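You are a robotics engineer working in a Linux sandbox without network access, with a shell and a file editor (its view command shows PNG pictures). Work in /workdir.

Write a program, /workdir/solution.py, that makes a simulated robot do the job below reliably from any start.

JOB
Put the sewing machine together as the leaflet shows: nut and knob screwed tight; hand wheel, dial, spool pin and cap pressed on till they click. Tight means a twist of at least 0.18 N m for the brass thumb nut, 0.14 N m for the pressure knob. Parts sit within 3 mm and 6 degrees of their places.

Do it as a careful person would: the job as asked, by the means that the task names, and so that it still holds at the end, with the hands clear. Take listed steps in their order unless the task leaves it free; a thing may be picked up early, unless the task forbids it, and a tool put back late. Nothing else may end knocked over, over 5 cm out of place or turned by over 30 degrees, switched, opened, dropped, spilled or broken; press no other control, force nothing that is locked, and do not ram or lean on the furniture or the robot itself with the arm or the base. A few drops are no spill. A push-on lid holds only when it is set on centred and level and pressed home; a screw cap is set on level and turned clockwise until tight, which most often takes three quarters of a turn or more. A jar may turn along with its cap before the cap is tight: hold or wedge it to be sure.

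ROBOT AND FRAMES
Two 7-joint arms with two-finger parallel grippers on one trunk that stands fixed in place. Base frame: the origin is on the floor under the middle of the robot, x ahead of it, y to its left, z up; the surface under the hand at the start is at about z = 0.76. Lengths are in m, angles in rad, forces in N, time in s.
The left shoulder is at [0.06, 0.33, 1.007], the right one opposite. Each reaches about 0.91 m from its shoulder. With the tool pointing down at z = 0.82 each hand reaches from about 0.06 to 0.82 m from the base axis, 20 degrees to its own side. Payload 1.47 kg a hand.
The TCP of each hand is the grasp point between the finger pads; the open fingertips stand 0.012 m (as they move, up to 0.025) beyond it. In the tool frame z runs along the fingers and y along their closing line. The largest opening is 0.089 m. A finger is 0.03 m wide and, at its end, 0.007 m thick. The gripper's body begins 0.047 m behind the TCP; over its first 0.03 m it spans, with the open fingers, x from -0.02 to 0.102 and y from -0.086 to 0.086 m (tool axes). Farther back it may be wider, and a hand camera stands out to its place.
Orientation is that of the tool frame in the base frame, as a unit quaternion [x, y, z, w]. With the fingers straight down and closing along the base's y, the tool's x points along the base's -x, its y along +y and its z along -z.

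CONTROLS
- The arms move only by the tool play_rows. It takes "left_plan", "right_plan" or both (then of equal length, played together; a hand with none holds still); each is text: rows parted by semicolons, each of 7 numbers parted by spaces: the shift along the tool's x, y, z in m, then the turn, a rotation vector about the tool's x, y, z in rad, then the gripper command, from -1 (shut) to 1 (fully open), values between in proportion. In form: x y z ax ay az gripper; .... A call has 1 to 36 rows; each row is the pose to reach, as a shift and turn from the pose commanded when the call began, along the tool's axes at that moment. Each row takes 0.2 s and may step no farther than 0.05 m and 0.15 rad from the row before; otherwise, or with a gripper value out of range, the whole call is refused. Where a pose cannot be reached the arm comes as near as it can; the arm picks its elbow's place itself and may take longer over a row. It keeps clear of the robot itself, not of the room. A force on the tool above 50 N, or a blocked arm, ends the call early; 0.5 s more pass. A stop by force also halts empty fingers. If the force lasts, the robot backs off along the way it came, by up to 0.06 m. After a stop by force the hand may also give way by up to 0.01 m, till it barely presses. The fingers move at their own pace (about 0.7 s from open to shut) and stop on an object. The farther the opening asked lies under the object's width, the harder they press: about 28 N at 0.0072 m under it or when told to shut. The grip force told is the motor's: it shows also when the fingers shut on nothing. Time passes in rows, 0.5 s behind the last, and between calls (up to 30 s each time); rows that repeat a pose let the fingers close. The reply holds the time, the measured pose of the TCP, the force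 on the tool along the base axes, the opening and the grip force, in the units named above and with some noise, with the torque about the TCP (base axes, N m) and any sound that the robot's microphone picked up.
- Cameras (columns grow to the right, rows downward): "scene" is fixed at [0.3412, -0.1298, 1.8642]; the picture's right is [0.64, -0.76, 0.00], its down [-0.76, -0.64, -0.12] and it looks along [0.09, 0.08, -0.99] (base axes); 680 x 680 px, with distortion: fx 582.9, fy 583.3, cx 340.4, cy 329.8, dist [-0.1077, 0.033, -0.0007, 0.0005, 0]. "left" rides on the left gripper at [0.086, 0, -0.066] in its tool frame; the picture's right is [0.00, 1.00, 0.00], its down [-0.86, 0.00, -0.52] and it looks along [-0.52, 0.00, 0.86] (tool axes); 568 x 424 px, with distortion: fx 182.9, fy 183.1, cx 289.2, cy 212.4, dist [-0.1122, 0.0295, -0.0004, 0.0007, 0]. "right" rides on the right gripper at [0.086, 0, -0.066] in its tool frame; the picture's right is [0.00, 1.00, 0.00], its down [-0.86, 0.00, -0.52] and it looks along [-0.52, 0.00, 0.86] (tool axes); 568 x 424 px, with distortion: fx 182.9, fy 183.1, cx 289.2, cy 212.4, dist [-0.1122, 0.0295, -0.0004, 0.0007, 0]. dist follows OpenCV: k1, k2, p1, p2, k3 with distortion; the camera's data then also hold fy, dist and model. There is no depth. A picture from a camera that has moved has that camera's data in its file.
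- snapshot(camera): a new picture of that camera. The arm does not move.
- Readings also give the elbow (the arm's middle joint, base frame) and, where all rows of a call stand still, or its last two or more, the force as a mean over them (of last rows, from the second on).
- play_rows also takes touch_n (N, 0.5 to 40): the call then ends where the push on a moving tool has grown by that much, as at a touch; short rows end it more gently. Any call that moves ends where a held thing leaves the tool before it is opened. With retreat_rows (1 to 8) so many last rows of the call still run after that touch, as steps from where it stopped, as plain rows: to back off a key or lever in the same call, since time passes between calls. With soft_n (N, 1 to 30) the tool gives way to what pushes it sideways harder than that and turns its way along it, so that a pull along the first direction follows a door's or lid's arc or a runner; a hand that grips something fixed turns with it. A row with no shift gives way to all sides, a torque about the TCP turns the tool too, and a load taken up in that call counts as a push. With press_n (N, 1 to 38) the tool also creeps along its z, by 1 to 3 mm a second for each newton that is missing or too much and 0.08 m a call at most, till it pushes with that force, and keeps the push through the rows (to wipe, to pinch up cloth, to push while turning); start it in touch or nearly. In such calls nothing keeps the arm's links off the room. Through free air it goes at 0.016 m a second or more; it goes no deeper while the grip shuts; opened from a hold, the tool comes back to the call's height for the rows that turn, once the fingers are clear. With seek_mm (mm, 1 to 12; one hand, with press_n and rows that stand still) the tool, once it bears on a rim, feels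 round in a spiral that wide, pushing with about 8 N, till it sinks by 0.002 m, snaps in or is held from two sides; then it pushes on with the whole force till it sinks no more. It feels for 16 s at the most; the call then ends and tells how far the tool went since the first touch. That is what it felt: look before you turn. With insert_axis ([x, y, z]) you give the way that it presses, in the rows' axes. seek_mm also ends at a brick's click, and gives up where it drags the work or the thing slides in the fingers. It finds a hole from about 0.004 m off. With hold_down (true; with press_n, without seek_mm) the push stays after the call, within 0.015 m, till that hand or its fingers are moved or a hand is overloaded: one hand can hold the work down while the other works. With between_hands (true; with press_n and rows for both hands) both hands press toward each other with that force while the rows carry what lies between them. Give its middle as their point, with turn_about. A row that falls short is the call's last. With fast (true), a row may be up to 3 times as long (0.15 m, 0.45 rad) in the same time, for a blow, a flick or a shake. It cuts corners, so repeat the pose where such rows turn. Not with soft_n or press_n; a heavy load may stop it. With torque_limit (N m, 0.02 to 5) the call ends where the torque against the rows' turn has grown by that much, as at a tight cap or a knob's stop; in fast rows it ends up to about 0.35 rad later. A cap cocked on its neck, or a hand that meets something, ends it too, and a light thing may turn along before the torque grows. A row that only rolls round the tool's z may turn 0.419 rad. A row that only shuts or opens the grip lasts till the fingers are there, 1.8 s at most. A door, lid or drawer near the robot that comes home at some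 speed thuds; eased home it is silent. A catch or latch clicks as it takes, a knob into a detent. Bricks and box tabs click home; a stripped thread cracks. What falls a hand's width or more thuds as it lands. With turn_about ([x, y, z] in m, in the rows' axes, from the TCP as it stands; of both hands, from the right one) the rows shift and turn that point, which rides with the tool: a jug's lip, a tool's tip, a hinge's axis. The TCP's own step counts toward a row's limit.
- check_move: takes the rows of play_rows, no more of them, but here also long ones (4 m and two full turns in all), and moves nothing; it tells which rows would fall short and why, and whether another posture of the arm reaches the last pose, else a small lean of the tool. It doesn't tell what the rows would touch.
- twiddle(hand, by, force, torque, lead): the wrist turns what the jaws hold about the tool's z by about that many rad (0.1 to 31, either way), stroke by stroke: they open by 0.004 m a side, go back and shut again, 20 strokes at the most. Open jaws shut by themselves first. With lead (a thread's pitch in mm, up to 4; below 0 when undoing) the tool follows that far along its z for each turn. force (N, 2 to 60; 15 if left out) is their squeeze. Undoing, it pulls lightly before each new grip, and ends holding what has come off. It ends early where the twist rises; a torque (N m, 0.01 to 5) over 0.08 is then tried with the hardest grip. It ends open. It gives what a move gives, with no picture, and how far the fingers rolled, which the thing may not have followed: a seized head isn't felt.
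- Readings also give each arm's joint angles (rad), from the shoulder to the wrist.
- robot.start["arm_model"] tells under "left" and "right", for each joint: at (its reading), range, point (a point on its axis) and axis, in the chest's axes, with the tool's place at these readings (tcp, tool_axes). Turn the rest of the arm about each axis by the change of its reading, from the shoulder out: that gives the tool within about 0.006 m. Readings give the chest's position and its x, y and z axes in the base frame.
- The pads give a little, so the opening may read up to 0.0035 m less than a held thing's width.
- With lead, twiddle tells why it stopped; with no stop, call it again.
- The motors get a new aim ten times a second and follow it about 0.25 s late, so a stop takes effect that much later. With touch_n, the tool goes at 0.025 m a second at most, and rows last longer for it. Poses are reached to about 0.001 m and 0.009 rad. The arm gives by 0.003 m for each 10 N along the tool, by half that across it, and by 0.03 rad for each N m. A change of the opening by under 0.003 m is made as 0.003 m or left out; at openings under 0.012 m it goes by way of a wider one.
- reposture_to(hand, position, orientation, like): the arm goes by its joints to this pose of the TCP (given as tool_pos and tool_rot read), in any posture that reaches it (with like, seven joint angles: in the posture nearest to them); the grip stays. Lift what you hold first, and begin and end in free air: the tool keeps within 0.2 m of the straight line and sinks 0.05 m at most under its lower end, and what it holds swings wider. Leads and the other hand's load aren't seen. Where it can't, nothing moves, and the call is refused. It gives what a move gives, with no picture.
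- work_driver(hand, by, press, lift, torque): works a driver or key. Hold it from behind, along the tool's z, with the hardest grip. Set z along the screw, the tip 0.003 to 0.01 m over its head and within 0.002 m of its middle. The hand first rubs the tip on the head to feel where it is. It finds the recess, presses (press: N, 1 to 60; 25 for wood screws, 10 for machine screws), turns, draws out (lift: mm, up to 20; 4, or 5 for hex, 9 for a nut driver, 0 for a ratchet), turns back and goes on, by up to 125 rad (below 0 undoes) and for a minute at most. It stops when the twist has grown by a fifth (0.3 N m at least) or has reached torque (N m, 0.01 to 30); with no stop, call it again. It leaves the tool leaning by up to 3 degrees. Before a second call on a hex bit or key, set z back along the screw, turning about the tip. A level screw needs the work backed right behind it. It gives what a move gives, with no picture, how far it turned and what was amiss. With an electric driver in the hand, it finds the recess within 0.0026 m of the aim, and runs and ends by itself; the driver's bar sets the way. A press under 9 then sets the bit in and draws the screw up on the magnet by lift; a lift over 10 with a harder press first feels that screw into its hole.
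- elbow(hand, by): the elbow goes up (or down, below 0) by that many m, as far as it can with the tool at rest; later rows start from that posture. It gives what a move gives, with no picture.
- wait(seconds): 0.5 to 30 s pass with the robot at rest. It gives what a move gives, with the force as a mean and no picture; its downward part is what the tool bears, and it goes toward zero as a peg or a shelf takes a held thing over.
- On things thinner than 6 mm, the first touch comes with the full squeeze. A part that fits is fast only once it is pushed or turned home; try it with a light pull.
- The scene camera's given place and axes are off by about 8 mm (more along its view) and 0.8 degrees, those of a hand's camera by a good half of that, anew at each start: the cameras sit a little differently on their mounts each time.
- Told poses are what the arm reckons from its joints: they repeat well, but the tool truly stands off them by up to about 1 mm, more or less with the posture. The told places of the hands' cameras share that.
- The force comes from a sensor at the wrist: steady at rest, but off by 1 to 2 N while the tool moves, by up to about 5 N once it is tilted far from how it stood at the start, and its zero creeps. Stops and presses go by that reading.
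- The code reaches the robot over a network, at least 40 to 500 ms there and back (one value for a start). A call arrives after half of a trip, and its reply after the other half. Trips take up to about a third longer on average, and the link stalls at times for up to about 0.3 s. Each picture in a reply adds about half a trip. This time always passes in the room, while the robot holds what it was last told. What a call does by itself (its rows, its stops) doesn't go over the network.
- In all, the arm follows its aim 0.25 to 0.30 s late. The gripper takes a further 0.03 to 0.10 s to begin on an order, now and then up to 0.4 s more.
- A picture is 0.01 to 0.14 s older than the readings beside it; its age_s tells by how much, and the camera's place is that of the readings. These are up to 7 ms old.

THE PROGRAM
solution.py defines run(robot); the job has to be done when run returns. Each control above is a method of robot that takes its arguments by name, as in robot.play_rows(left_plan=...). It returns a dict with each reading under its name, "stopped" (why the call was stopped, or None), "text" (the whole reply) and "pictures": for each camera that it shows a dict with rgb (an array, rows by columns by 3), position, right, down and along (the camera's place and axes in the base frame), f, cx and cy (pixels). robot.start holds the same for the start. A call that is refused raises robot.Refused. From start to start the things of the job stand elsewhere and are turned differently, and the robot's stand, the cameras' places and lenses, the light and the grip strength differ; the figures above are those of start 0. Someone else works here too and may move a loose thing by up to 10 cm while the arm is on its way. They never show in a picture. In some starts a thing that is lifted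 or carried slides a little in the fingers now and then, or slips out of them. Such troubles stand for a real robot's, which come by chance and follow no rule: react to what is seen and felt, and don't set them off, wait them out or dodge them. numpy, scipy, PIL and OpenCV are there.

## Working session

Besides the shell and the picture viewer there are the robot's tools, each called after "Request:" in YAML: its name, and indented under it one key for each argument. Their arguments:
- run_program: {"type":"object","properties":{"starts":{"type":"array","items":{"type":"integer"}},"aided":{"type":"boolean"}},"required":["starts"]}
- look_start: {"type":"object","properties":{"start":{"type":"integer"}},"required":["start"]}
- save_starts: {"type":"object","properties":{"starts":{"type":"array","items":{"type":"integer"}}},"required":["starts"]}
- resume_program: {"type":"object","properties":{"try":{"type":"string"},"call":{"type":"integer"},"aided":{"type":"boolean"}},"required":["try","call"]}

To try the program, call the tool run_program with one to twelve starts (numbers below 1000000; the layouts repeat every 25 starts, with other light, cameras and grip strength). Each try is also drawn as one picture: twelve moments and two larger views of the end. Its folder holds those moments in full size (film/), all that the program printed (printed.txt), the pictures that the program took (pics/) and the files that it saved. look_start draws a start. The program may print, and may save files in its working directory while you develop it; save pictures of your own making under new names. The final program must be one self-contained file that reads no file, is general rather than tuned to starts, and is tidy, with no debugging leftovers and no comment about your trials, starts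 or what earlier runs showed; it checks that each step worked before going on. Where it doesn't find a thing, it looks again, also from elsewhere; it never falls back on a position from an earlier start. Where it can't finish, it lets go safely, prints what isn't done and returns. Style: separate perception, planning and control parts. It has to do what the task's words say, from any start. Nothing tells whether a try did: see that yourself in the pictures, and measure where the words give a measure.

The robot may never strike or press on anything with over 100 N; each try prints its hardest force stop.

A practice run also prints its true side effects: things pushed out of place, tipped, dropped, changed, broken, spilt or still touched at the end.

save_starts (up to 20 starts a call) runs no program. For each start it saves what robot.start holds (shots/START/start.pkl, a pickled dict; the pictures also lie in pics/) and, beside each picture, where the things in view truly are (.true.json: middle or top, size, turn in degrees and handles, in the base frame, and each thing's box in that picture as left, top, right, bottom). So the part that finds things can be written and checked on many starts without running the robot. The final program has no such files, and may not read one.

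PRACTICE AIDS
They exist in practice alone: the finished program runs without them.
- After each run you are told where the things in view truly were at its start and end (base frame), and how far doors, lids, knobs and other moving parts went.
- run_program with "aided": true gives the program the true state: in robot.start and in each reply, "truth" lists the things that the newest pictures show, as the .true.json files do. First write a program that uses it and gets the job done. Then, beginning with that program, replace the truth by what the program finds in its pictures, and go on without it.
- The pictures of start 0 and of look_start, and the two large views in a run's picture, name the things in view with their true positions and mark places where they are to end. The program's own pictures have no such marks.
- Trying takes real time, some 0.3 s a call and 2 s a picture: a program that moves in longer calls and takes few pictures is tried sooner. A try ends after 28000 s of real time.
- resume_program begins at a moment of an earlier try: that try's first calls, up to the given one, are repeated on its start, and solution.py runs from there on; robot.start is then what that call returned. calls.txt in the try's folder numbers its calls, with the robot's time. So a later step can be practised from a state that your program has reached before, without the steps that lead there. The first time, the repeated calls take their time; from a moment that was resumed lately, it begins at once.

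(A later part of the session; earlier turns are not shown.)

```bash
cd /workdir; ls; ls dev runs; wc -l dev/*.py; cat dev/cfg.json; cat dev/build.sh dev/tr.sh
```

```text
__pycache__
dev
pics
runs
shots
solution.py
start0
dev:
build.sh
cal006_left.npy
cal006_right.npy
cfg.json
e1.py
e2.py
e3.py
fake.py
lib.py
m1.py
m2.py
m3.py
meas.py
ortho.py
p0_head.py
p1_kit.py
p2_fit.py
p3_plan.py
p4_ctrl.py
p5_job.py
poses.pkl
q_collect.py
q_dev.py
tr.sh
vw.py
xlib.py

runs:
003_start3
004_start3
005_start3
006_start3
007_start3
008_start14
009_start26
009_start27
010_start25
010_start43
010_start44
010_start45
010_start47
010_start48
011_start3
012_start3
013_start3
014_start28
014_start29
015_start29
016_start29
017_start29
018_start29
    18 dev/e1.py
    60 dev/e2.py
    30 dev/e3.py
    23 dev/fake.py
    51 dev/lib.py
    22 dev/m1.py
    22 dev/m2.py
    36 dev/m3.py
    73 dev/meas.py
    24 dev/ortho.py
   357 dev/p0_head.py
   324 dev/p1_kit.py
   508 dev/p2_fit.py
   397 dev/p3_plan.py
   147 dev/p4_ctrl.py
   394 dev/p5_job.py
    39 dev/q_collect.py
    53 dev/q_dev.py
    29 dev/vw.py
   104 dev/xlib.py
  2711 total
{"until":null,"state":"014_start29/state_222.pkl"}
#!/bin/bash
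cd /workdir/dev; cat p[0-9]*.py "$@" > ../solution.py; python -m py_compile ../solution.py && wc -l ../solution.py
#!/bin/bash
# tr.sh run side from to
f=$(ls -d /workdir/runs/$1*)/trace.txt; o=right; [ $2 = right ] && o=left
grep -v "^$o\|^chest\|elbow:\|joint angles\|joints allow\|^$\|_rot:" $f | awk -v a=$3 -v b=$4 '/^#/{n=substr($1,2)+0; if(n>=a&&n<=b) printf "\n"} n>=a&&n<=b{printf "%s | ",$0}' | sed "s/$2_//g" | cut -c1-${5:-700}; echo
```

```bash
cd /workdir/dev; cat p0_head.py p1_kit.py
```

```text
"""Assembles the toy sewing machine of the leaflet with two arms.

Layout of this file:
  1. geometry    frames, and the shapes of the parts, the kit's board and the hand
  2. perception  fits those shapes to the edges and colours in the pictures
  3. planning    kinematics, clearance, and the choice of hand, grasp and path
  4. control     guarded moves, gripping and feeling parts into place
  5. the job     the leaflet's steps in their order, each checked before the next

Lengths are in metres, except in the shape tables, which are in millimetres.
"""
import copy
import functools
import math

import cv2
import numpy as np
from scipy import linalg, ndimage
from scipy.spatial.transform import Rotation

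MM = 0.001
DEG = math.pi / 180
X, Y, Z = np.eye(3)
HANDS = ("left", "right")


# =============================================================================
# 1. Geometry
# =============================================================================

def unit(v):
    v = np.asarray(v, float)
    return v / (np.linalg.norm(v, axis=-1, keepdims=True) + 1e-12)


def turn(vector):
    """Rotation matrix of a rotation vector."""
    return cv2.Rodrigues(np.asarray(vector, float))[0]


def turn_vector(matrix):
    return Rotation.from_matrix(matrix).as_rotvec()


def turn_between(a, b):
    """The shortest rotation that takes direction a to direction b."""
    a, b = unit(a), unit(b)
    axis = np.cross(a, b)
    if np.linalg.norm(axis) < 1e-6:
        axis = np.cross(a, Y if abs(a[1]) < 0.9 else X)
    return turn(unit(axis) * angle_between(a, b))


def angle_between(a, b):
    return math.acos(np.clip(unit(a) @ unit(b), -1, 1))


def frame(position=(0, 0, 0), axes=None):
    pose = np.eye(4)
    pose[:3, 3] = position
    if axes is not None:
        pose[:3, :3] = axes
    return pose


def frame_mm(position, axis=Z):
    return frame(np.asarray(position, float) * MM, turn_between(Z, axis))


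def inverse(pose):
    return frame(-pose[:3, :3].T @ pose[:3, 3], pose[:3, :3].T)


def carry(pose, points):
    return points @ pose[:3, :3].T + pose[:3, 3]


def shifted(pose, shift):
    return frame(pose[:3, 3] + shift, pose[:3, :3])


def nudged(pose, step):
    """The pose after a shift and a turn about its own origin, both along the outer axes."""
    return frame(pose[:3, 3] + step[:3], turn(step[3:]) @ pose[:3, :3])


def difference(pose, origin):
    """The step that nudges origin onto pose."""
    return np.r_[pose[:3, 3] - origin[:3, 3], turn_vector(pose[:3, :3] @ origin[:3, :3].T)]


def nearest_rotation(matrix):
    left, _, right = np.linalg.svd(matrix)
    return left @ right


def between(a, b, share):
    return nudged(a, share * difference(b, a))


def grid(*ranges):
    return np.stack(np.meshgrid(*ranges, indexing="ij"), -1).reshape(-1, len(ranges))


def heading(angle):
    return np.array([math.cos(angle), math.sin(angle), 0.0])


class Solids:
    """A set of boxes and cylinders (round about their own z), for sight lines and clearance."""

    def __init__(self, poses=(), halves=(), rounds=()):
        self.poses = np.reshape(poses, (-1, 4, 4))
        self.halves = np.reshape(halves, (-1, 3))
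        self.rounds = np.array(rounds, bool)

    def __add__(self, other):
        return Solids(np.r_[self.poses, other.poses], np.r_[self.halves, other.halves],
                      np.r_[self.rounds, other.rounds])

    def at(self, pose):
        return Solids(pose @ self.poses, self.halves, self.rounds)

    def subset(self, keep):
        return Solids(self.poses[keep], self.halves[keep], self.rounds[keep])

    def local(self, points):
        return (points[None] - self.poses[:, None, :3, 3]) @ self.poses[:, :3, :3]

    def distances(self, points):
        """Signed distance from each solid (rows) to each point (columns)."""
        p = np.abs(self.local(points))
        p[self.rounds, :, 0] = np.hypot(p[self.rounds, :, 0], p[self.rounds, :, 1])
        p[self.rounds, :, 1] = -1.0
        p -= self.halves[:, None]
        inside = np.minimum(np.maximum(np.maximum(p[..., 0], p[..., 1]), p[..., 2]), 0)
        np.maximum(p, 0, out=p)
        return np.sqrt(np.einsum("kni,kni->kn", p, p)) + inside

    def clearance(self, points):
        return self.distances(points).min(0, initial=1.0)

    def near(self, point, radius):
        return self.subset(self.distances(point[None])[:, 0] < radius)

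    def heights(self, points):
        """The top of the highest upright solid at each of the places."""
        over = (np.abs(self.local(points)[..., :2]) <= self.halves[:, None, :2]).all(-1)
        return np.where(over, (self.poses[:, 2, 3] + self.halves[:, 2])[:, None], 0).max(0, initial=0)

    def hide(self, points, eye):
        """Which of the points can't be seen from the eye."""
        if not len(self.poses) or not len(points):
            return np.zeros(len(points), bool)
        start = self.local(points)
        ray = self.local(eye[None]) - start + 1e-12
        half = self.halves[:, None] - 0.3 * MM
        a, b = (-half - start) / ray, (half - start) / ray
        enter, leave = np.minimum(a, b).max(-1), np.maximum(a, b).min(-1)
        o, d = start[self.rounds, :, :2], ray[self.rounds, :, :2]
        dd, od = (d * d).sum(-1), (o * d).sum(-1)
        square = od * od - dd * ((o * o).sum(-1) - half[self.rounds, :, 0] ** 2)
        root = np.sign(square) * np.sqrt(np.abs(square))
        enter[self.rounds] = np.maximum(enter[self.rounds], (-od - root) / dd)
        leave[self.rounds] = np.minimum(leave[self.rounds], (-od + root) / dd)
        return ((enter < leave) & (leave > 0) & (enter < 1)).any(0)


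class Shape:
    """A rigid thing in its own frame: edge samples, coloured skin samples and solids.

    An edge sample has a point, a tangent, the normals of the two faces that meet there, the
    radius to which it is rounded, a side (+1 or -1 on the outline of a rod, else 0), a length
    and a weight.  A skin sample has a point, a normal and an area.  The building methods take
    millimetres.
    """

    def __init__(self, spacing=2.0):
        self.spacing = spacing
        self.edges = np.zeros((0, 16))
        self.skin = np.zeros((0, 7))
        self.paints = np.zeros(0, object)
        self.solids = Solids()

    def _edge(self, at, points, tangent, n1, n2, length, bevel=0.0, side=0, weight=1.0):
        rows = np.zeros((len(points), 16))
        rows[:, :3] = carry(at, points * MM)
        for column, direction in ((3, tangent), (6, n1), (9, n2)):
            rows[:, column:column + 3] = unit(direction) @ at[:3, :3].T
        rows[:, 12:] = bevel * MM, side, length / len(points) * MM, weight
        self.edges = np.r_[self.edges, rows]

    def _skin(self, at, points, normal, paint, area):
        if paint:
            normals = np.broadcast_to(unit(normal) @ at[:3, :3].T, points.shape)
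            areas = np.full(len(points), area * MM ** 2 / len(points))
            self.skin = np.r_[self.skin, np.c_[carry(at, points * MM), normals, areas]]
            self.paints = np.r_[self.paints, [paint] * len(points)]

    def _sheet(self, a, b, normal, paint, spacing=None):
        """Skin over the flat rectangle with those opposite corners."""
        points = grid(*(self._between(p, q, spacing or 2 * self.spacing) for p, q in zip(a, b)))
        self._skin(np.eye(4), points, normal, paint, np.prod(np.sort(np.abs(np.subtract(b, a)))[1:]))

    def _between(self, a, b, spacing=None):
        a, b = np.asarray(a, float), np.asarray(b, float)
        count = max(1, round(np.linalg.norm(b - a) / (spacing or self.spacing) + 0.013))
        return a + np.multiply.outer((np.arange(count) + 0.5) / count, b - a)

    def _around(self, radius, start=0.0, end=2 * math.pi, spacing=None):
        spacing = min(spacing or self.spacing, 0.5 * radius + 0.1) / (radius + 0.1)
        angles = self._between(start, end, spacing)
        return np.c_[np.cos(angles), np.sin(angles), 0 * angles]

    def line(self, a, b, n1=Z, n2=None, bevel=0.0, weight=1.0):
        along = np.subtract(b, a)
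        self._edge(np.eye(4), self._between(a, b), along, n1, n1 if n2 is None else n2,
                   np.linalg.norm(along), bevel, weight=weight)
        return self

    def circle(self, centre, radius, axis=Z, n1=(0, 1), n2=(0, 1), bevel=0.0, weight=1.0,
               arc=(0.0, 2 * math.pi)):
        """A round edge; its faces' normals are given as (outward, along the axis)."""
        out = self._around(radius, *arc)
        self._edge(frame_mm(centre, axis), out * radius, np.cross(Z, out),
                   n1[0] * out + n1[1] * Z, n2[0] * out + n2[1] * Z,
                   radius * (arc[1] - arc[0]), bevel, weight=weight)
        return self

    def rectangle(self, x, y, z, weight=1.0):
        """The outline of a level patch that faces up."""
        corners = [(x[0], y[0], z), (x[1], y[0], z), (x[1], y[1], z), (x[0], y[1], z)]
        for a, b in zip(corners, corners[1:] + corners[:1]):
            self.line(a, b, weight=weight)
        return self

    def spot(self, centre, radius, axis=Z, paint="hole", weight=1.0):
        """The mouth of a hole, or a round mark."""
        points = self._around(0.4 * radius, spacing=3.0) * 0.4 * radius
        self._skin(frame_mm(centre, axis), points, Z, paint, math.pi * radius ** 2)
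        return self.circle(centre, radius, axis, weight=weight)

    def box(self, x, y, z, shrink=0.0):
        low, high = np.array([x, y, z], float).T * MM
        half = (high - low) / 2 - shrink * MM
        self.solids += Solids(frame((low + high) / 2), half, [False])
        return self

    def cylinder(self, centre, radius, z, axis=Z):
        pose = frame_mm(centre, axis) @ frame_mm((0, 0, (z[0] + z[1]) / 2))
        self.solids += Solids(pose, np.array([radius, radius, (z[1] - z[0]) / 2]) * MM, [True])
        return self

    def lathe(self, profile, centre=(0, 0, 0), axis=Z):
        """A round body.  The profile runs up its outside, in rows of (radius, height, weight of
        the edge there, paint of the face that follows)."""
        at = frame_mm(centre, axis)
        knots = np.array([row[:2] for row in profile], float)
        normals = unit(np.diff(knots, axis=0)[:, ::-1] * [1, -1])
        for i, (radius, height, weight, paint) in enumerate(profile):
            if weight:
                self.circle(carry(at, Z * height * MM) / MM, radius, axis, normals[max(i - 1, 0)],
                            normals[min(i, len(normals) - 1)], weight=weight)
            if i == len(normals):
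                break
            (next_radius, next_height), normal = knots[i + 1], normals[i]
            if normal[0] > 0.99:
                self.cylinder(centre, min(radius, next_radius), (height, next_height), axis)
                if next_height - height >= 2.5:
                    for side in (-1, 1):
                        self._edge(at, self._between(Z * height, Z * next_height), Z, X, X,
                                   next_height - height, (radius + next_radius) / 2, side)
            rings = self._between(knots[i], knots[i + 1], 2 * self.spacing)
            band = np.linalg.norm(knots[i + 1] - knots[i]) / len(rings)
            for r, z in rings:
                out = self._around(r, spacing=2 * self.spacing)
                self._skin(at, out * r + Z * z, normal[0] * out + normal[1] * Z, paint, 2 * math.pi * r * band)
        return self

    def block(self, x, y, z, paint=None, corner=0.0, bevel=0.0, weights=(1.0, 1.0, 1.0),
              solid=True):
        """A block with upright corners rounded by corner and level edges rounded by bevel.
        The weights are those of its bottom, upright and top edges."""
        centres = [(x[1] - corner, y[1] - corner), (x[0] + corner, y[1] - corner),
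                   (x[0] + corner, y[0] + corner), (x[1] - corner, y[0] + corner)]
        for i, centre in enumerate(centres):
            before, out = heading(i * math.pi / 2), heading((i + 1) * math.pi / 2)
            a, b = np.r_[centre, 0] + corner * out, np.r_[centres[(i + 1) % 4], 0] + corner * out
            for height, up, weight in ((z[0], -1, weights[0]), (z[1], 1, weights[2])):
                if weight:
                    self.line(a + Z * height, b + Z * height, out, up * Z, bevel, weight)
                    if corner > 2.5:
                        self.circle((*centre, height), corner, Z, (1, 0), (0, up), bevel, weight,
                                    (i * math.pi / 2, (i + 1) * math.pi / 2))
            if weights[1]:
                tip = a + corner * before
                self.line(tip + Z * (z[0] + bevel), tip + Z * (z[1] - bevel), before, out, corner,
                          weights[1])
            self._sheet(a + Z * (z[0] + bevel), b + Z * (z[1] - bevel), out, paint)
        inset = 0.3 * corner + bevel
        for height, up in ((z[0], -Z), (z[1], Z)):
            self._sheet((x[0] + inset, y[0] + inset, height), (x[1] - inset, y[1] - inset, height), up, paint)
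        return self.box(x, y, z, 0.3 * bevel) if solid and corner <= bevel else (
            self._rounded_solid(x, y, z, corner, bevel) if solid else self)

    def _rounded_solid(self, x, y, z, corner, bevel):
        cut = 0.6 * corner
        self.box((x[0] + cut, x[1] - cut), y, z, 0.3 * bevel)
        return self.box(x, (y[0] + cut, y[1] - cut), z, 0.3 * bevel)

    def patch(self, x, y, z, paint, spacing=None):
        """Repaints a level patch, seen from above; with no paint, it just wipes it."""
        sx, sy, up = self.skin[:, [0, 1, 5]].T
        keep = ~((sx > x[0] * MM) & (sx < x[1] * MM) & (sy > y[0] * MM) & (sy < y[1] * MM) & (up > 0.9))
        self.skin, self.paints = self.skin[keep], self.paints[keep]
        self._sheet((x[0], y[0], z), (x[1], y[1], z), Z, paint, spacing)
        return self

    def joined(self, other, pose):
        """This shape and another, which has that pose in its frame, as one."""
        both = Shape(self.spacing)
        edges, skin = other.edges.copy(), other.skin.copy()
        for rows, directions in ((edges, (3, 6, 9)), (skin, (3,))):
            rows[:, :3] = carry(pose, rows[:, :3])
            for column in directions:
                rows[:, column:column + 3] = rows[:, column:column + 3] @ pose[:3, :3].T
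        both.edges, both.skin = np.r_[self.edges, edges], np.r_[self.skin, skin]
        both.paints, both.solids = np.r_[self.paints, other.paints], self.solids + other.solids.at(pose)
        return both

    def hull(self):
        """Points spread over the whole surface."""
        return np.r_[self.edges[self.edges[:, 13] == 0, :3], self.skin[:, :3]]

    def outline(self, eye):
        """Edge points as seen from the eye, and their weights (zero where they face away)."""
        point, tangent, n1, n2 = (self.edges[:, i:i + 3] for i in (0, 3, 6, 9))
        bevel, side, _, weight = self.edges[:, 12:].T
        mitre = (n1 + n2) / (1 + dot(n1, n2))[:, None]
        core = point - (bevel * (side == 0))[:, None] * mitre
        sight = eye - core
< truncated lines 342-386 >
..., 0), (0, 40))
    s.box((-60, 60), (well[1], 135), (0, 40)).box((-48, 32), well, (0, 18.4))
    s.box((-65, -54.5), (0, 125), (0, 40)).box((38.5, 65), (0, 125), (0, 40))
    s.box((-56, -48), well, (0, 36)).box((32, 40), well, (0, 36))
    s.patch((-57, 41), (52, 118), 40, None).patch((-46, 30), (57, 113), 18.4, "hole")
    s.rectangle((-54.5, 38.5), well, 40).rectangle((-48, 32), well, 18.4, 0.3)
    for x in (-48, 32):
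        s.line((x, well[0], 36), (x, well[1], 36), weight=0.5)
    s.circle((-26, 85, 23), 19.15).circle((-26, 85, 23), 16.55).cylinder((-26, 85, 0), 19.15, (18, 23))
    for y in (77, 93):
        s.cylinder((14, y, 0), 2.1, (18, 26))
    s.box((-15, 39), (-114, -56), (40, 49.7))
    s.rectangle((-15, 39), (-114, -56), 49.7, 0.3).rectangle((-12, 36), (-111, -59), 49.7, 0.3)
    return s.lathe([(3.95, 52, 0, None), (3.95, 179.5, 1, None), (0, 179.5, 0, None)], (12, -85, 0))


def case_shape():
    return Shape(1.5).lathe([(0, 0, 0, "black"), (14.6, 0, 0.5, None), (15.9, 1.4, 0.5, "black"),
                             (15.9, 9, 1, "black"), (11.05, 9, 1, "black"), (11.05, 2, 0.3, "black"),
                             (0, 2, 0, None)])


def dog_shape():
    s = Shape(1.5).block((-10, 10), (-13.9, 13.9), (0, 12.9), "brass", 1.5, 0.5)
    for y in (-13, 0, 13):
        s.patch((-9.5, 9.5), (y - 1.8, y + 1.8), 15, None)
        s.block((-9, 9), (y - 1.1, y + 1.1), (12.9, 15), "steel", weights=(0, 0, 0.3))
    for y in (-8, 8):
        s.patch((-3.3, 3.3), (y - 3.3, y + 3.3), 12.9, None)
    for y, (z, up) in ((y, end) for y in (-8, 8) for end in ((12.9, Z), (0, -Z))):
        s.spot((0, y, z), 2.76, up)
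    return s


def bobbin_shape():
    s = Shape(1.5).lathe([(3.4, 0, 0, "steel"), (10.1, 0, 1, None), (10.1, 0.8, 0, None),
                          (9.3, 0.8, 0, "pink"), (9.3, 11.2, 0, None), (10.1, 11.2, 0, None),
                          (10.1, 12, 1, "steel"), (3.4, 12, 0, None)])
    return s.spot((0, 0, 12), 2.95).spot((0, 0, 0), 2.95, -Z)


def plate_shape():
    s = Shape(3.0).block((-45.6, 45.6), (-29.1, 29.1), (0, 4.2), "steel", 0.5, 0.5)
    s.block((-35, 3), (-21.9, -12.1), (4.2, 15.7), "steel", weights=(0.5, 1, 0))
    s.block((-35, 3), (-20.7, -13.3), (15.7, 16.7), "steel", weights=(0, 0, 1))
    for y in (-12.5, 0, 12.5):
        s.patch((11, 33), (y - 2, y + 2), 4.2, None).rectangle((12, 32.3), (y - 1.44, y + 1.44), 4.2)
    return s.spot((6, 0, 4.2), 2.0)


def arm_shape():
    s = Shape(3.0).block((-22.2, 22.2), (-24, 156), (76.4, 115.5), "teal", 4.8, 4.8, (0, 0, 1))
    for side in (-1, 1):
        s.line((22.2 * side, 36, 76.4), (22.2 * side, 148.4, 76.4), side * X, -Z, 1.5)
    s.block((-22.2, 22.2), (-24, 24), (0, 112), "teal", 4.8, 0, (0.3, 1, 0))
    s.block((-28.6, 28.6), (148.4, 192.3), (43, 120.6), "teal", 6.6, 6.6)
    s.patch((-11, 11), (15, 113), 115.5, None)
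    s.rectangle((-9.9, 9.9), (16.6, 111.6), 115.5).rectangle((-3.1, 3.1), (16.6, 111.6), 115.5)
    s.spot((0, 0, 115.5), 4.63).spot((-14.3, 170.3, 120.6), 3.75).circle((-14.3, 170.3, 120.6), 5.95)
    s.spot((-22.2, 104.8, 94.5), 3.42, -X).spot((0, -24, 90), 4.4, -Y)
    s.lathe([(2.7, 120.6, 0, None), (2.7, 131.6, 1, None), (0, 131.6, 0, None)], (15.6, 170.2, 0))
    s.lathe([(2.6, 115.5, 0, None), (2.6, 121.3, 0, None), (1, 123.3, 1, None)], (0, 128.1, 0))
    return s.box((-20, 20), (158, 182), (2, 43))


def cover_shape():
    s = Shape(3.0).block((-19.1, 19.1), (-22.1, 142.1), (0, 10), "cream", 8.3)
    s.patch((-8, 8), (90, 106), 10, None)
    for y, radius in ((0, 4.6), (52, 3.17), (128, 3.5)):
        s.patch((-radius, radius), (y - radius, y + radius), 10, None).spot((0, y, 10), radius)
    s.spot((0, 0, 0), 4.6, -Z).spot((0, 128, 0), 3.5, -Z)
    return s.lathe([(6.9, 10, 0, None), (6.9, 12.9, 1, "steel"), (2.48, 12.9, 0, "steel"),
                    (2.48, 25.2, 0, None), (1.2, 27.2, 1, None), (0, 27.2, 0, None)], (0, 98, 0))


def knob_shape():
    return Shape(1.5).lathe([(0, 0, 0, "black"), (11.8, 0, 0.5, None), (12.5, 0.7, 0.5, "black"),
                             (12.5, 12.5, 1, "black"), (10.9, 16.3, 1, "black"), (0, 16.3, 0, None)])


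def nut_shape():
    s = Shape(1.5).lathe([(4.6, 0, 0, "brass"), (9, 0, 0.5, "brass"), (9, 4.6, 0, "brass"),
                          (13.5, 4.6, 1, "brass"), (13.5, 13.35, 0, None), (12.85, 14, 1, "brass"),
                          (4.6, 14, 0, None)])
    return s.spot((0, 0, 14), 4.1).spot((0, 0, 0), 4.1, -Z)


def bar_shape():
    return Shape(1.5).lathe([(0, -108, 0, None), (0.8, -108, 0, None), (0.8, -85, 0, None),
                             (3, -85, 0, "steel"), (3, 0, 0, None), (7, 0, 1, "steel"),
                             (7, 15, 1, None), (5, 17, 1, "steel"), (0, 17, 0, None)])


def pin_shape():
    return Shape(1.5).lathe([(0, -9, 0, None), (1.5, -9, 0.5, None), (2.8, -7, 0, "steel"),
                             (2.8, 0, 0, None), (8, 0, 1, None), (8, 3.5, 1, "steel"),
                             (3.05, 3.5, 0, "steel"), (3.05, 46, 0, None), (2.1, 48, 0, "steel"),
                             (2.1, 55, 0, None), (1, 56.5, 1, None), (0, 56.5, 0, None)])


def dial_shape():
    return Shape(1.5).lathe([(0, -10.5, 0, None), (1.5, -10.5, 1, None), (3, -8.5, 0, "steel"),
                             (3, 0, 0, "red"), (13.9, 0, 1, "red"), (13.9, 17.3, 0, None),
                             (12.9, 19.3, 1, "red"), (0, 19.3, 0, None)])


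def wheel_shape():
    s = Shape(2.0).lathe([(0, -13, 0, None), (2, -13, 1, None), (3.7, -11, 0, "steel"),
                          (3.7, 0, 0, "cream"), (32.9, 0, 1, "cream"), (36, 3, 1, "steel"),
                          (36, 15.1, 1, "cream"), (32.9, 18.1, 1, "cream"), (0, 18.1, 0, None)])
    return s.circle((0, 0, 18.1), 27.8, weight=0.5)


def felt_shape():
    s = Shape(1.5).lathe([(4.2, 0, 0, "green"), (13.9, 0, 1, "green"), (13.9, 4, 1, "green"),
                          (4.2, 4, 0, None)])
    return s.spot((0, 0, 4), 3.6, paint=None).spot((0, 0, 0), 3.6, -Z, None)


def reel_shape():
    s = Shape(1.5).lathe([(5, 0, 0, "pink"), (10.5, 0, 0, None), (12.4, 0, 1, None), (12.4, 2, 0, "pink"),
                          (12.4, 38, 0, None), (12.4, 40, 1, None), (10.5, 40, 0, "pink"), (5, 40, 0, None)])
    for z, up in ((40, Z), (0, -Z)):
        s.spot((0, 0, z), 3.5, up).circle((0, 0, z), 11, up, weight=0.5)
    return s


def cap_shape():
    s = Shape(1.5).lathe([(3, 0, 0, "white"), (12.05, 0, 1, "white"), (12.05, 8.6, 1, "white"),
                          (10.1, 12, 1, "white"), (0, 12, 0, None)])
    return s.spot((0, 0, 0), 2.4, -Z)


class Grip:
    """Two facing patches by which a part can be held.  In the grip's frame the fingers close
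    along y, and the patches span x by z."""

    def __init__(self, width, z, x=(0, 0), y=0.0, spin=0.0):
        self.width = width * MM
        self.frame = frame((0, y * MM, 0), turn(Z * spin))
        spans = [np.linspace(a, b, min(max(round(2 * (b - a)), 1), 40)) for a, b in (x, z)]
        self.patch = grid(spans[0], [0], spans[1]) * MM


class Part:
    """A piece of the machine: how it looks and is held, where it comes and where it belongs.

    spins: in how many turns about its z it is the same; flips: either end may be up.
    rack: its pose in the kit as packed, if it has one; seat: its pose on its carrier.
    depth: how far it slides to go home; clicks: it is pressed on; twist: what makes it tight;
    thread: the pitch and length of its thread.
    """

    def __init__(self, name, shape, grips, carrier, seat, depth, rack=None, spins=24, flips=False,
                 clicks=False, twist=0.0, thread=(0.0, 0.0), balance=None):
        self.name, self.shape, self.grips = name, shape, grips
        self.carrier, self.seat, self.depth, self.rack = carrier, seat, depth * MM, rack
        self.clicks, self.twist, self.flips, self.round = clicks, twist, flips, spins > 2
        self.pitch, self.thread = np.array(thread) * MM
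        self.hull = shape.hull()
        self.middle = (self.hull.min(0) + self.hull.max(0)) / 2
        self.radius = np.linalg.norm(self.hull - self.middle, axis=1).max()
        self.balance = self.middle if balance is None else np.array(balance) * MM
        self.spins = np.array([frame(axes=turn(Z * 2 * math.pi * i / spins)) for i in range(spins)])
        self.flip = frame(2 * self.middle[2] * Z, turn(Y * math.pi))
        self.pose = None
        self.fitted = False


def kit_parts():
    """The parts in the order of the leaflet."""
    by_x = math.pi / 2
    bobbin, bobbin_grips = bobbin_shape(), [Grip(20.2, (0, 12))]
    return [
        Part("bobbin case", case_shape(), [Grip(31.8, (1.5, 9))], "bed", frame_mm((-26, 85, 18.4)), 5),
        Part("feed dog", dog_shape(), [Grip(27.8, (1, 12.5), (-8, 8)), Grip(20, (1, 12.5), (-12, 12), 0, by_x)],
             "bed", frame_mm((14, 85, 18.4)), 8, spins=2),
        Part("lower bobbin", bobbin, bobbin_grips, "bobbin case", frame_mm((0, 0, 2.4)), 7, flips=True),
        Part("needle plate", plate_shape(), [Grip(10, (5, 15.5), (-34, 2), -17)], "bed",
             frame_mm((-8, 85, 36)), 4, frame_mm((100, 195, 8)), spins=1),
        Part("machine arm", arm_shape(), [Grip(44.4, (82, 111), (30, 140), 0, by_x)], "bed",
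             frame_mm((12, -85, 40)), 139.5, frame_mm((133, -85, 0)), spins=1, balance=(0, 79, 80)),
        Part("top cover", cover_shape(), [Grip(38.2, (0, 10), (-10, 130), 0, by_x)], "machine arm",
             frame_mm((0, 0, 115.5)), 24, frame_mm((-125, -58, 8)), spins=1),
        Part("brass thumb nut", nut_shape(), [Grip(27, (4.6, 13.3))], "top cover",
             frame_mm((0, 0, 10.3)), 14, twist=0.18, thread=(1.25, 8)),
        Part("pressure knob", knob_shape(), [Grip(25, (1, 12.5))], "machine arm",
             frame_mm((15.6, 170.2, 120.6)), 11, twist=0.14, thread=(1.0, 6)),
        Part("needle bar", bar_shape(), [Grip(14, (0, 15))], "machine arm",
             frame_mm((-14.3, 170.3, 120.6)), 108, frame_mm((110, 280, 112.3)), balance=(0, 0, 0)),
        Part("spool pin", pin_shape(), [Grip(6.1, (5, 45))], "top cover", frame_mm((0, 52, 10)), 9,
             frame_mm((110, -285, 13)), clicks=True),
        Part("tension dial", dial_shape(), [Grip(27.8, (0, 17))], "machine arm",
             frame_mm((-22.2, 104.8, 94.5), -X), 10.5, frame_mm((-125.3, 200, 14), -X), clicks=True),
        Part("hand wheel", wheel_shape(), [Grip(72, (3, 15))], "machine arm",
             frame_mm((0, -24, 90), -Y), 13, frame_mm((111, -215.4, 36.3), -Y), clicks=True),
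        Part("winder bobbin", bobbin, bobbin_grips, "top cover", frame_mm((0, 98, 12.9)), 14.3, flips=True),
        Part("felt pad", felt_shape(), [Grip(27.8, (0, 4))], "spool pin", frame_mm((0, 0, 3.5)), 53,
             frame_mm((-125, -200, 8)), flips=True),
        Part("cotton reel", reel_shape(), [Grip(24.8, (2, 38))], "spool pin", frame_mm((0, 0, 7.5)), 49,
             flips=True),
        Part("spool cap", cap_shape(), [Grip(24.1, (0, 8.6))], "spool pin", frame_mm((0, 0, 47.5)), 9,
             clicks=True),
    ]


LENS = frame((0.0863, 0, -0.0666), turn(-Y * math.asin(0.517)) @ turn(Z * math.pi / 2))
FULL_OPENING = 0.089


def finger_reach(width):
    """How far the fingertips stand beyond the TCP; they swing forward as they shut."""
    return math.sqrt(0.055 ** 2 - (width / 2 - 0.0089) ** 2) - 0.0299


@functools.lru_cache(maxsize=None)
def gripper_boxes(width):
    """The hand at an opening in whole millimetres: boxes in the tool frame, each with the
    margin that is to be kept round it."""
    tip, inner = finger_reach(width * MM) / MM, width / 2
    boxes = []
    for side in (-1, 1):
        for x, y, z, margin in ((15, (0, 7), (-13, 0), 0), (15, (0, 12), (-42, -13), 0),
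                                (14, (0, 20), (-58, -42), 1.5), (8, (10, 34), (-70, -50), 3),
                                (8, (25, 50 - 0.2 * inner), (-88, -60), 3)):
            boxes.append(((-x, x), sorted((side * (inner + y[0]), side * (inner + y[1]))),
                          (tip + z[0], tip + z[1]), margin))
    return boxes + [((-22, 37), (-52, 52), (-80, -47), 4), ((-35, 38), (-50, 50), (-200, -80), 5),
                    ((-57, -30), (-18, 18), (-122, -80), 5), ((38, 80), (-8, 8), (-128, -88), 5),
                    ((74, 116), (-16, 16), (-100, -65), 5)]


@functools.lru_cache(maxsize=None)
def gripper_points(width):
    """Points over the hand's surface, with their margins."""
    points, margins = [], []
    for *spans, margin in gripper_boxes(width):
        ranges = [np.linspace(a, b, math.ceil((b - a) / (5 + 1.5 * margin)) + 1) for a, b in spans]
        block = grid(*ranges)
        points.append(block[((block == block.min(0)) | (block == block.max(0))).any(1)])
        margins.append(np.full(len(points[-1]), margin))
    return np.concatenate(points) * MM, np.concatenate(margins) * MM


@functools.lru_cache(maxsize=None)
def gripper_solids(width):
    """What of a hand stands in its own camera's way."""
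    shape = Shape()
    for x, y, z, _ in gripper_boxes(width)[:-2]:
        shape.box(x, y, z, -0.9)
    return shape.solids


class World:
    """What is known of the kit and its parts."""

    def __init__(self):
        self.board, self.bed = board_shape(), bed_shape()
        self.parts = {part.name: part for part in kit_parts()}
        self.kit = None
        self.robot = Solids()

    def part_solids(self, *left_out):
        return sum((part.shape.solids.at(part.pose) for part in self.parts.values()
                    if part.pose is not None and part.name not in left_out), Solids())

    def solids(self, *left_out):
        fixed = self.board.solids if "bed" in left_out else self.board.solids + self.bed.solids
        return self.robot + fixed.at(self.kit) + self.part_solids(*left_out)

    def floor(self, points):
        """The height of what a loose part would lie on at these places."""
        solids = (self.board.solids + self.bed.solids).at(self.kit)
        low = solids.poses[:, 2, 3] + solids.halves[:, 2] < self.kit[2, 3] + BED_HEIGHT + MM
        return np.maximum(solids.subset(low).heights(points), self.kit[2, 3] - BOARD_THICKNESS)

    def allows(self, part, pose):
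        """Whether a part could be there: over the table, and not sunk into it or the kit."""
        local = inverse(self.kit) @ pose
        return (carry(local, part.middle)[0] > TABLE_EDGE
                and self.board.solids.clearance(carry(local, part.hull[::5])).min() > -5 * MM)

    def pose(self, name):
        return self.kit if name == "bed" else self.parts[name].pose

    def machine(self):
        """The bed and all that has been fitted to it, as one shape in the kit's frame."""
        shape = self.bed
        for part in self.parts.values():
            if part.fitted:
                shape = shape.joined(part.shape, inverse(self.kit) @ part.pose)
        return shape

    def goal(self, part):
        carrier = self.pose(part.carrier)
        return None if carrier is None else carrier @ part.seat
```

```bash
cd /workdir/dev; sed -n 335,357p p0_head.py; sed -n 1,32p p1_kit.py
```

```text
    def outline(self, eye):
        """Edge points as seen from the eye, and their weights (zero where they face away)."""
        point, tangent, n1, n2 = (self.edges[:, i:i + 3] for i in (0, 3, 6, 9))
        bevel, side, _, weight = self.edges[:, 12:].T
        mitre = (n1 + n2) / (1 + dot(n1, n2))[:, None]
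        core = point - (bevel * (side == 0))[:, None] * mitre
        sight = eye - core
        sight -= dot(sight, tangent)[:, None] * tangent
        lean = np.minimum(bevel / (np.linalg.norm(sight, axis=1) + 1e-9), 1)
        sight = unit(sight)
        facing = (dot(n1, sight) > lean + 0.03) * 1 + (dot(n2, sight) > lean + 0.03)
        across = np.cross(tangent, sight)
        across *= np.where(side == 0, np.sign(dot(across, mitre)), side)[:, None]
        grazing = across * np.sqrt(1 - lean ** 2)[:, None] + sight * lean[:, None]
        rim = (side != 0) | (facing == 1)
        normal = np.where(rim[:, None], grazing, unit(mitre))
        shown = rim | ((facing == 2) & (bevel < 1.1 * MM))
        return core + bevel[:, None] * normal, weight * shown


def dot(a, b):
    return np.einsum("...i,...i->...", a, b)



# The kit's frame lies on the board under the middle of the bed.  A part's frame lies in the face
# on which it is seated, and the part goes home along its own -z.

TABLE_HEIGHT = 0.76
TABLE_EDGE = -0.215
BOARD_THICKNESS = 9 * MM
BED_HEIGHT = 40 * MM


def board_shape():
    """The table, and the board with its rim and the racks that the parts come on."""
    s = Shape(8.0).box((TABLE_EDGE / MM, 700), (-900, 900), (-60, -9)).box((-170, 170), (-340, 340), (-30, 0))
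    s.patch((-160, 160), (-330, 330), 0, "wood", 40).patch((-80, 170), (-150, 150), 0, None)
    for side in (-1, 1):
        s.box(sorted((165 * side, 170 * side)), (-340, 340), (-9, 3))
        s.box((-170, 170), sorted((335 * side, 340 * side)), (-9, 3))
        s.box((-142, -108), (45 * side - 3, 45 * side + 7), (0, 8))
        s.box((96 + 30 * side, 104 + 30 * side), (174, 216), (0, 8))
    s.box((-144, -126), (186, 214), (0, 4)).box((80, 142), (-236, -213), (0, 10))
    s.box((98, 122), (268, 292), (0, 112)).box((98, 122), (-297, -273), (0, 12.6))
    return s.box((103, 163), (29, 49), (0, 76)).cylinder((-125, -200, 0), 8, (0, 8))


def bed_shape():
    s = Shape(3.0).block((-65.1, 65.1), (-135.2, 135.2), (10, 40), "cream", 14.6, 0, (0, 0, 1), False)
    well = (54.9, 115.1)
    s.box((-65, 65), (-127, well[0]), (0, 40)).box((-57, 57), (-135, 0), (0, 40))
    s.box((-60, 60), (well[1], 135), (0, 40)).box((-48, 32), well, (0, 18.4))
    s.box((-65, -54.5), (0, 125), (0, 40)).box((38.5, 65), (0, 125), (0, 40))
    s.box((-56, -48), well, (0, 36)).box((32, 40), well, (0, 36))
```

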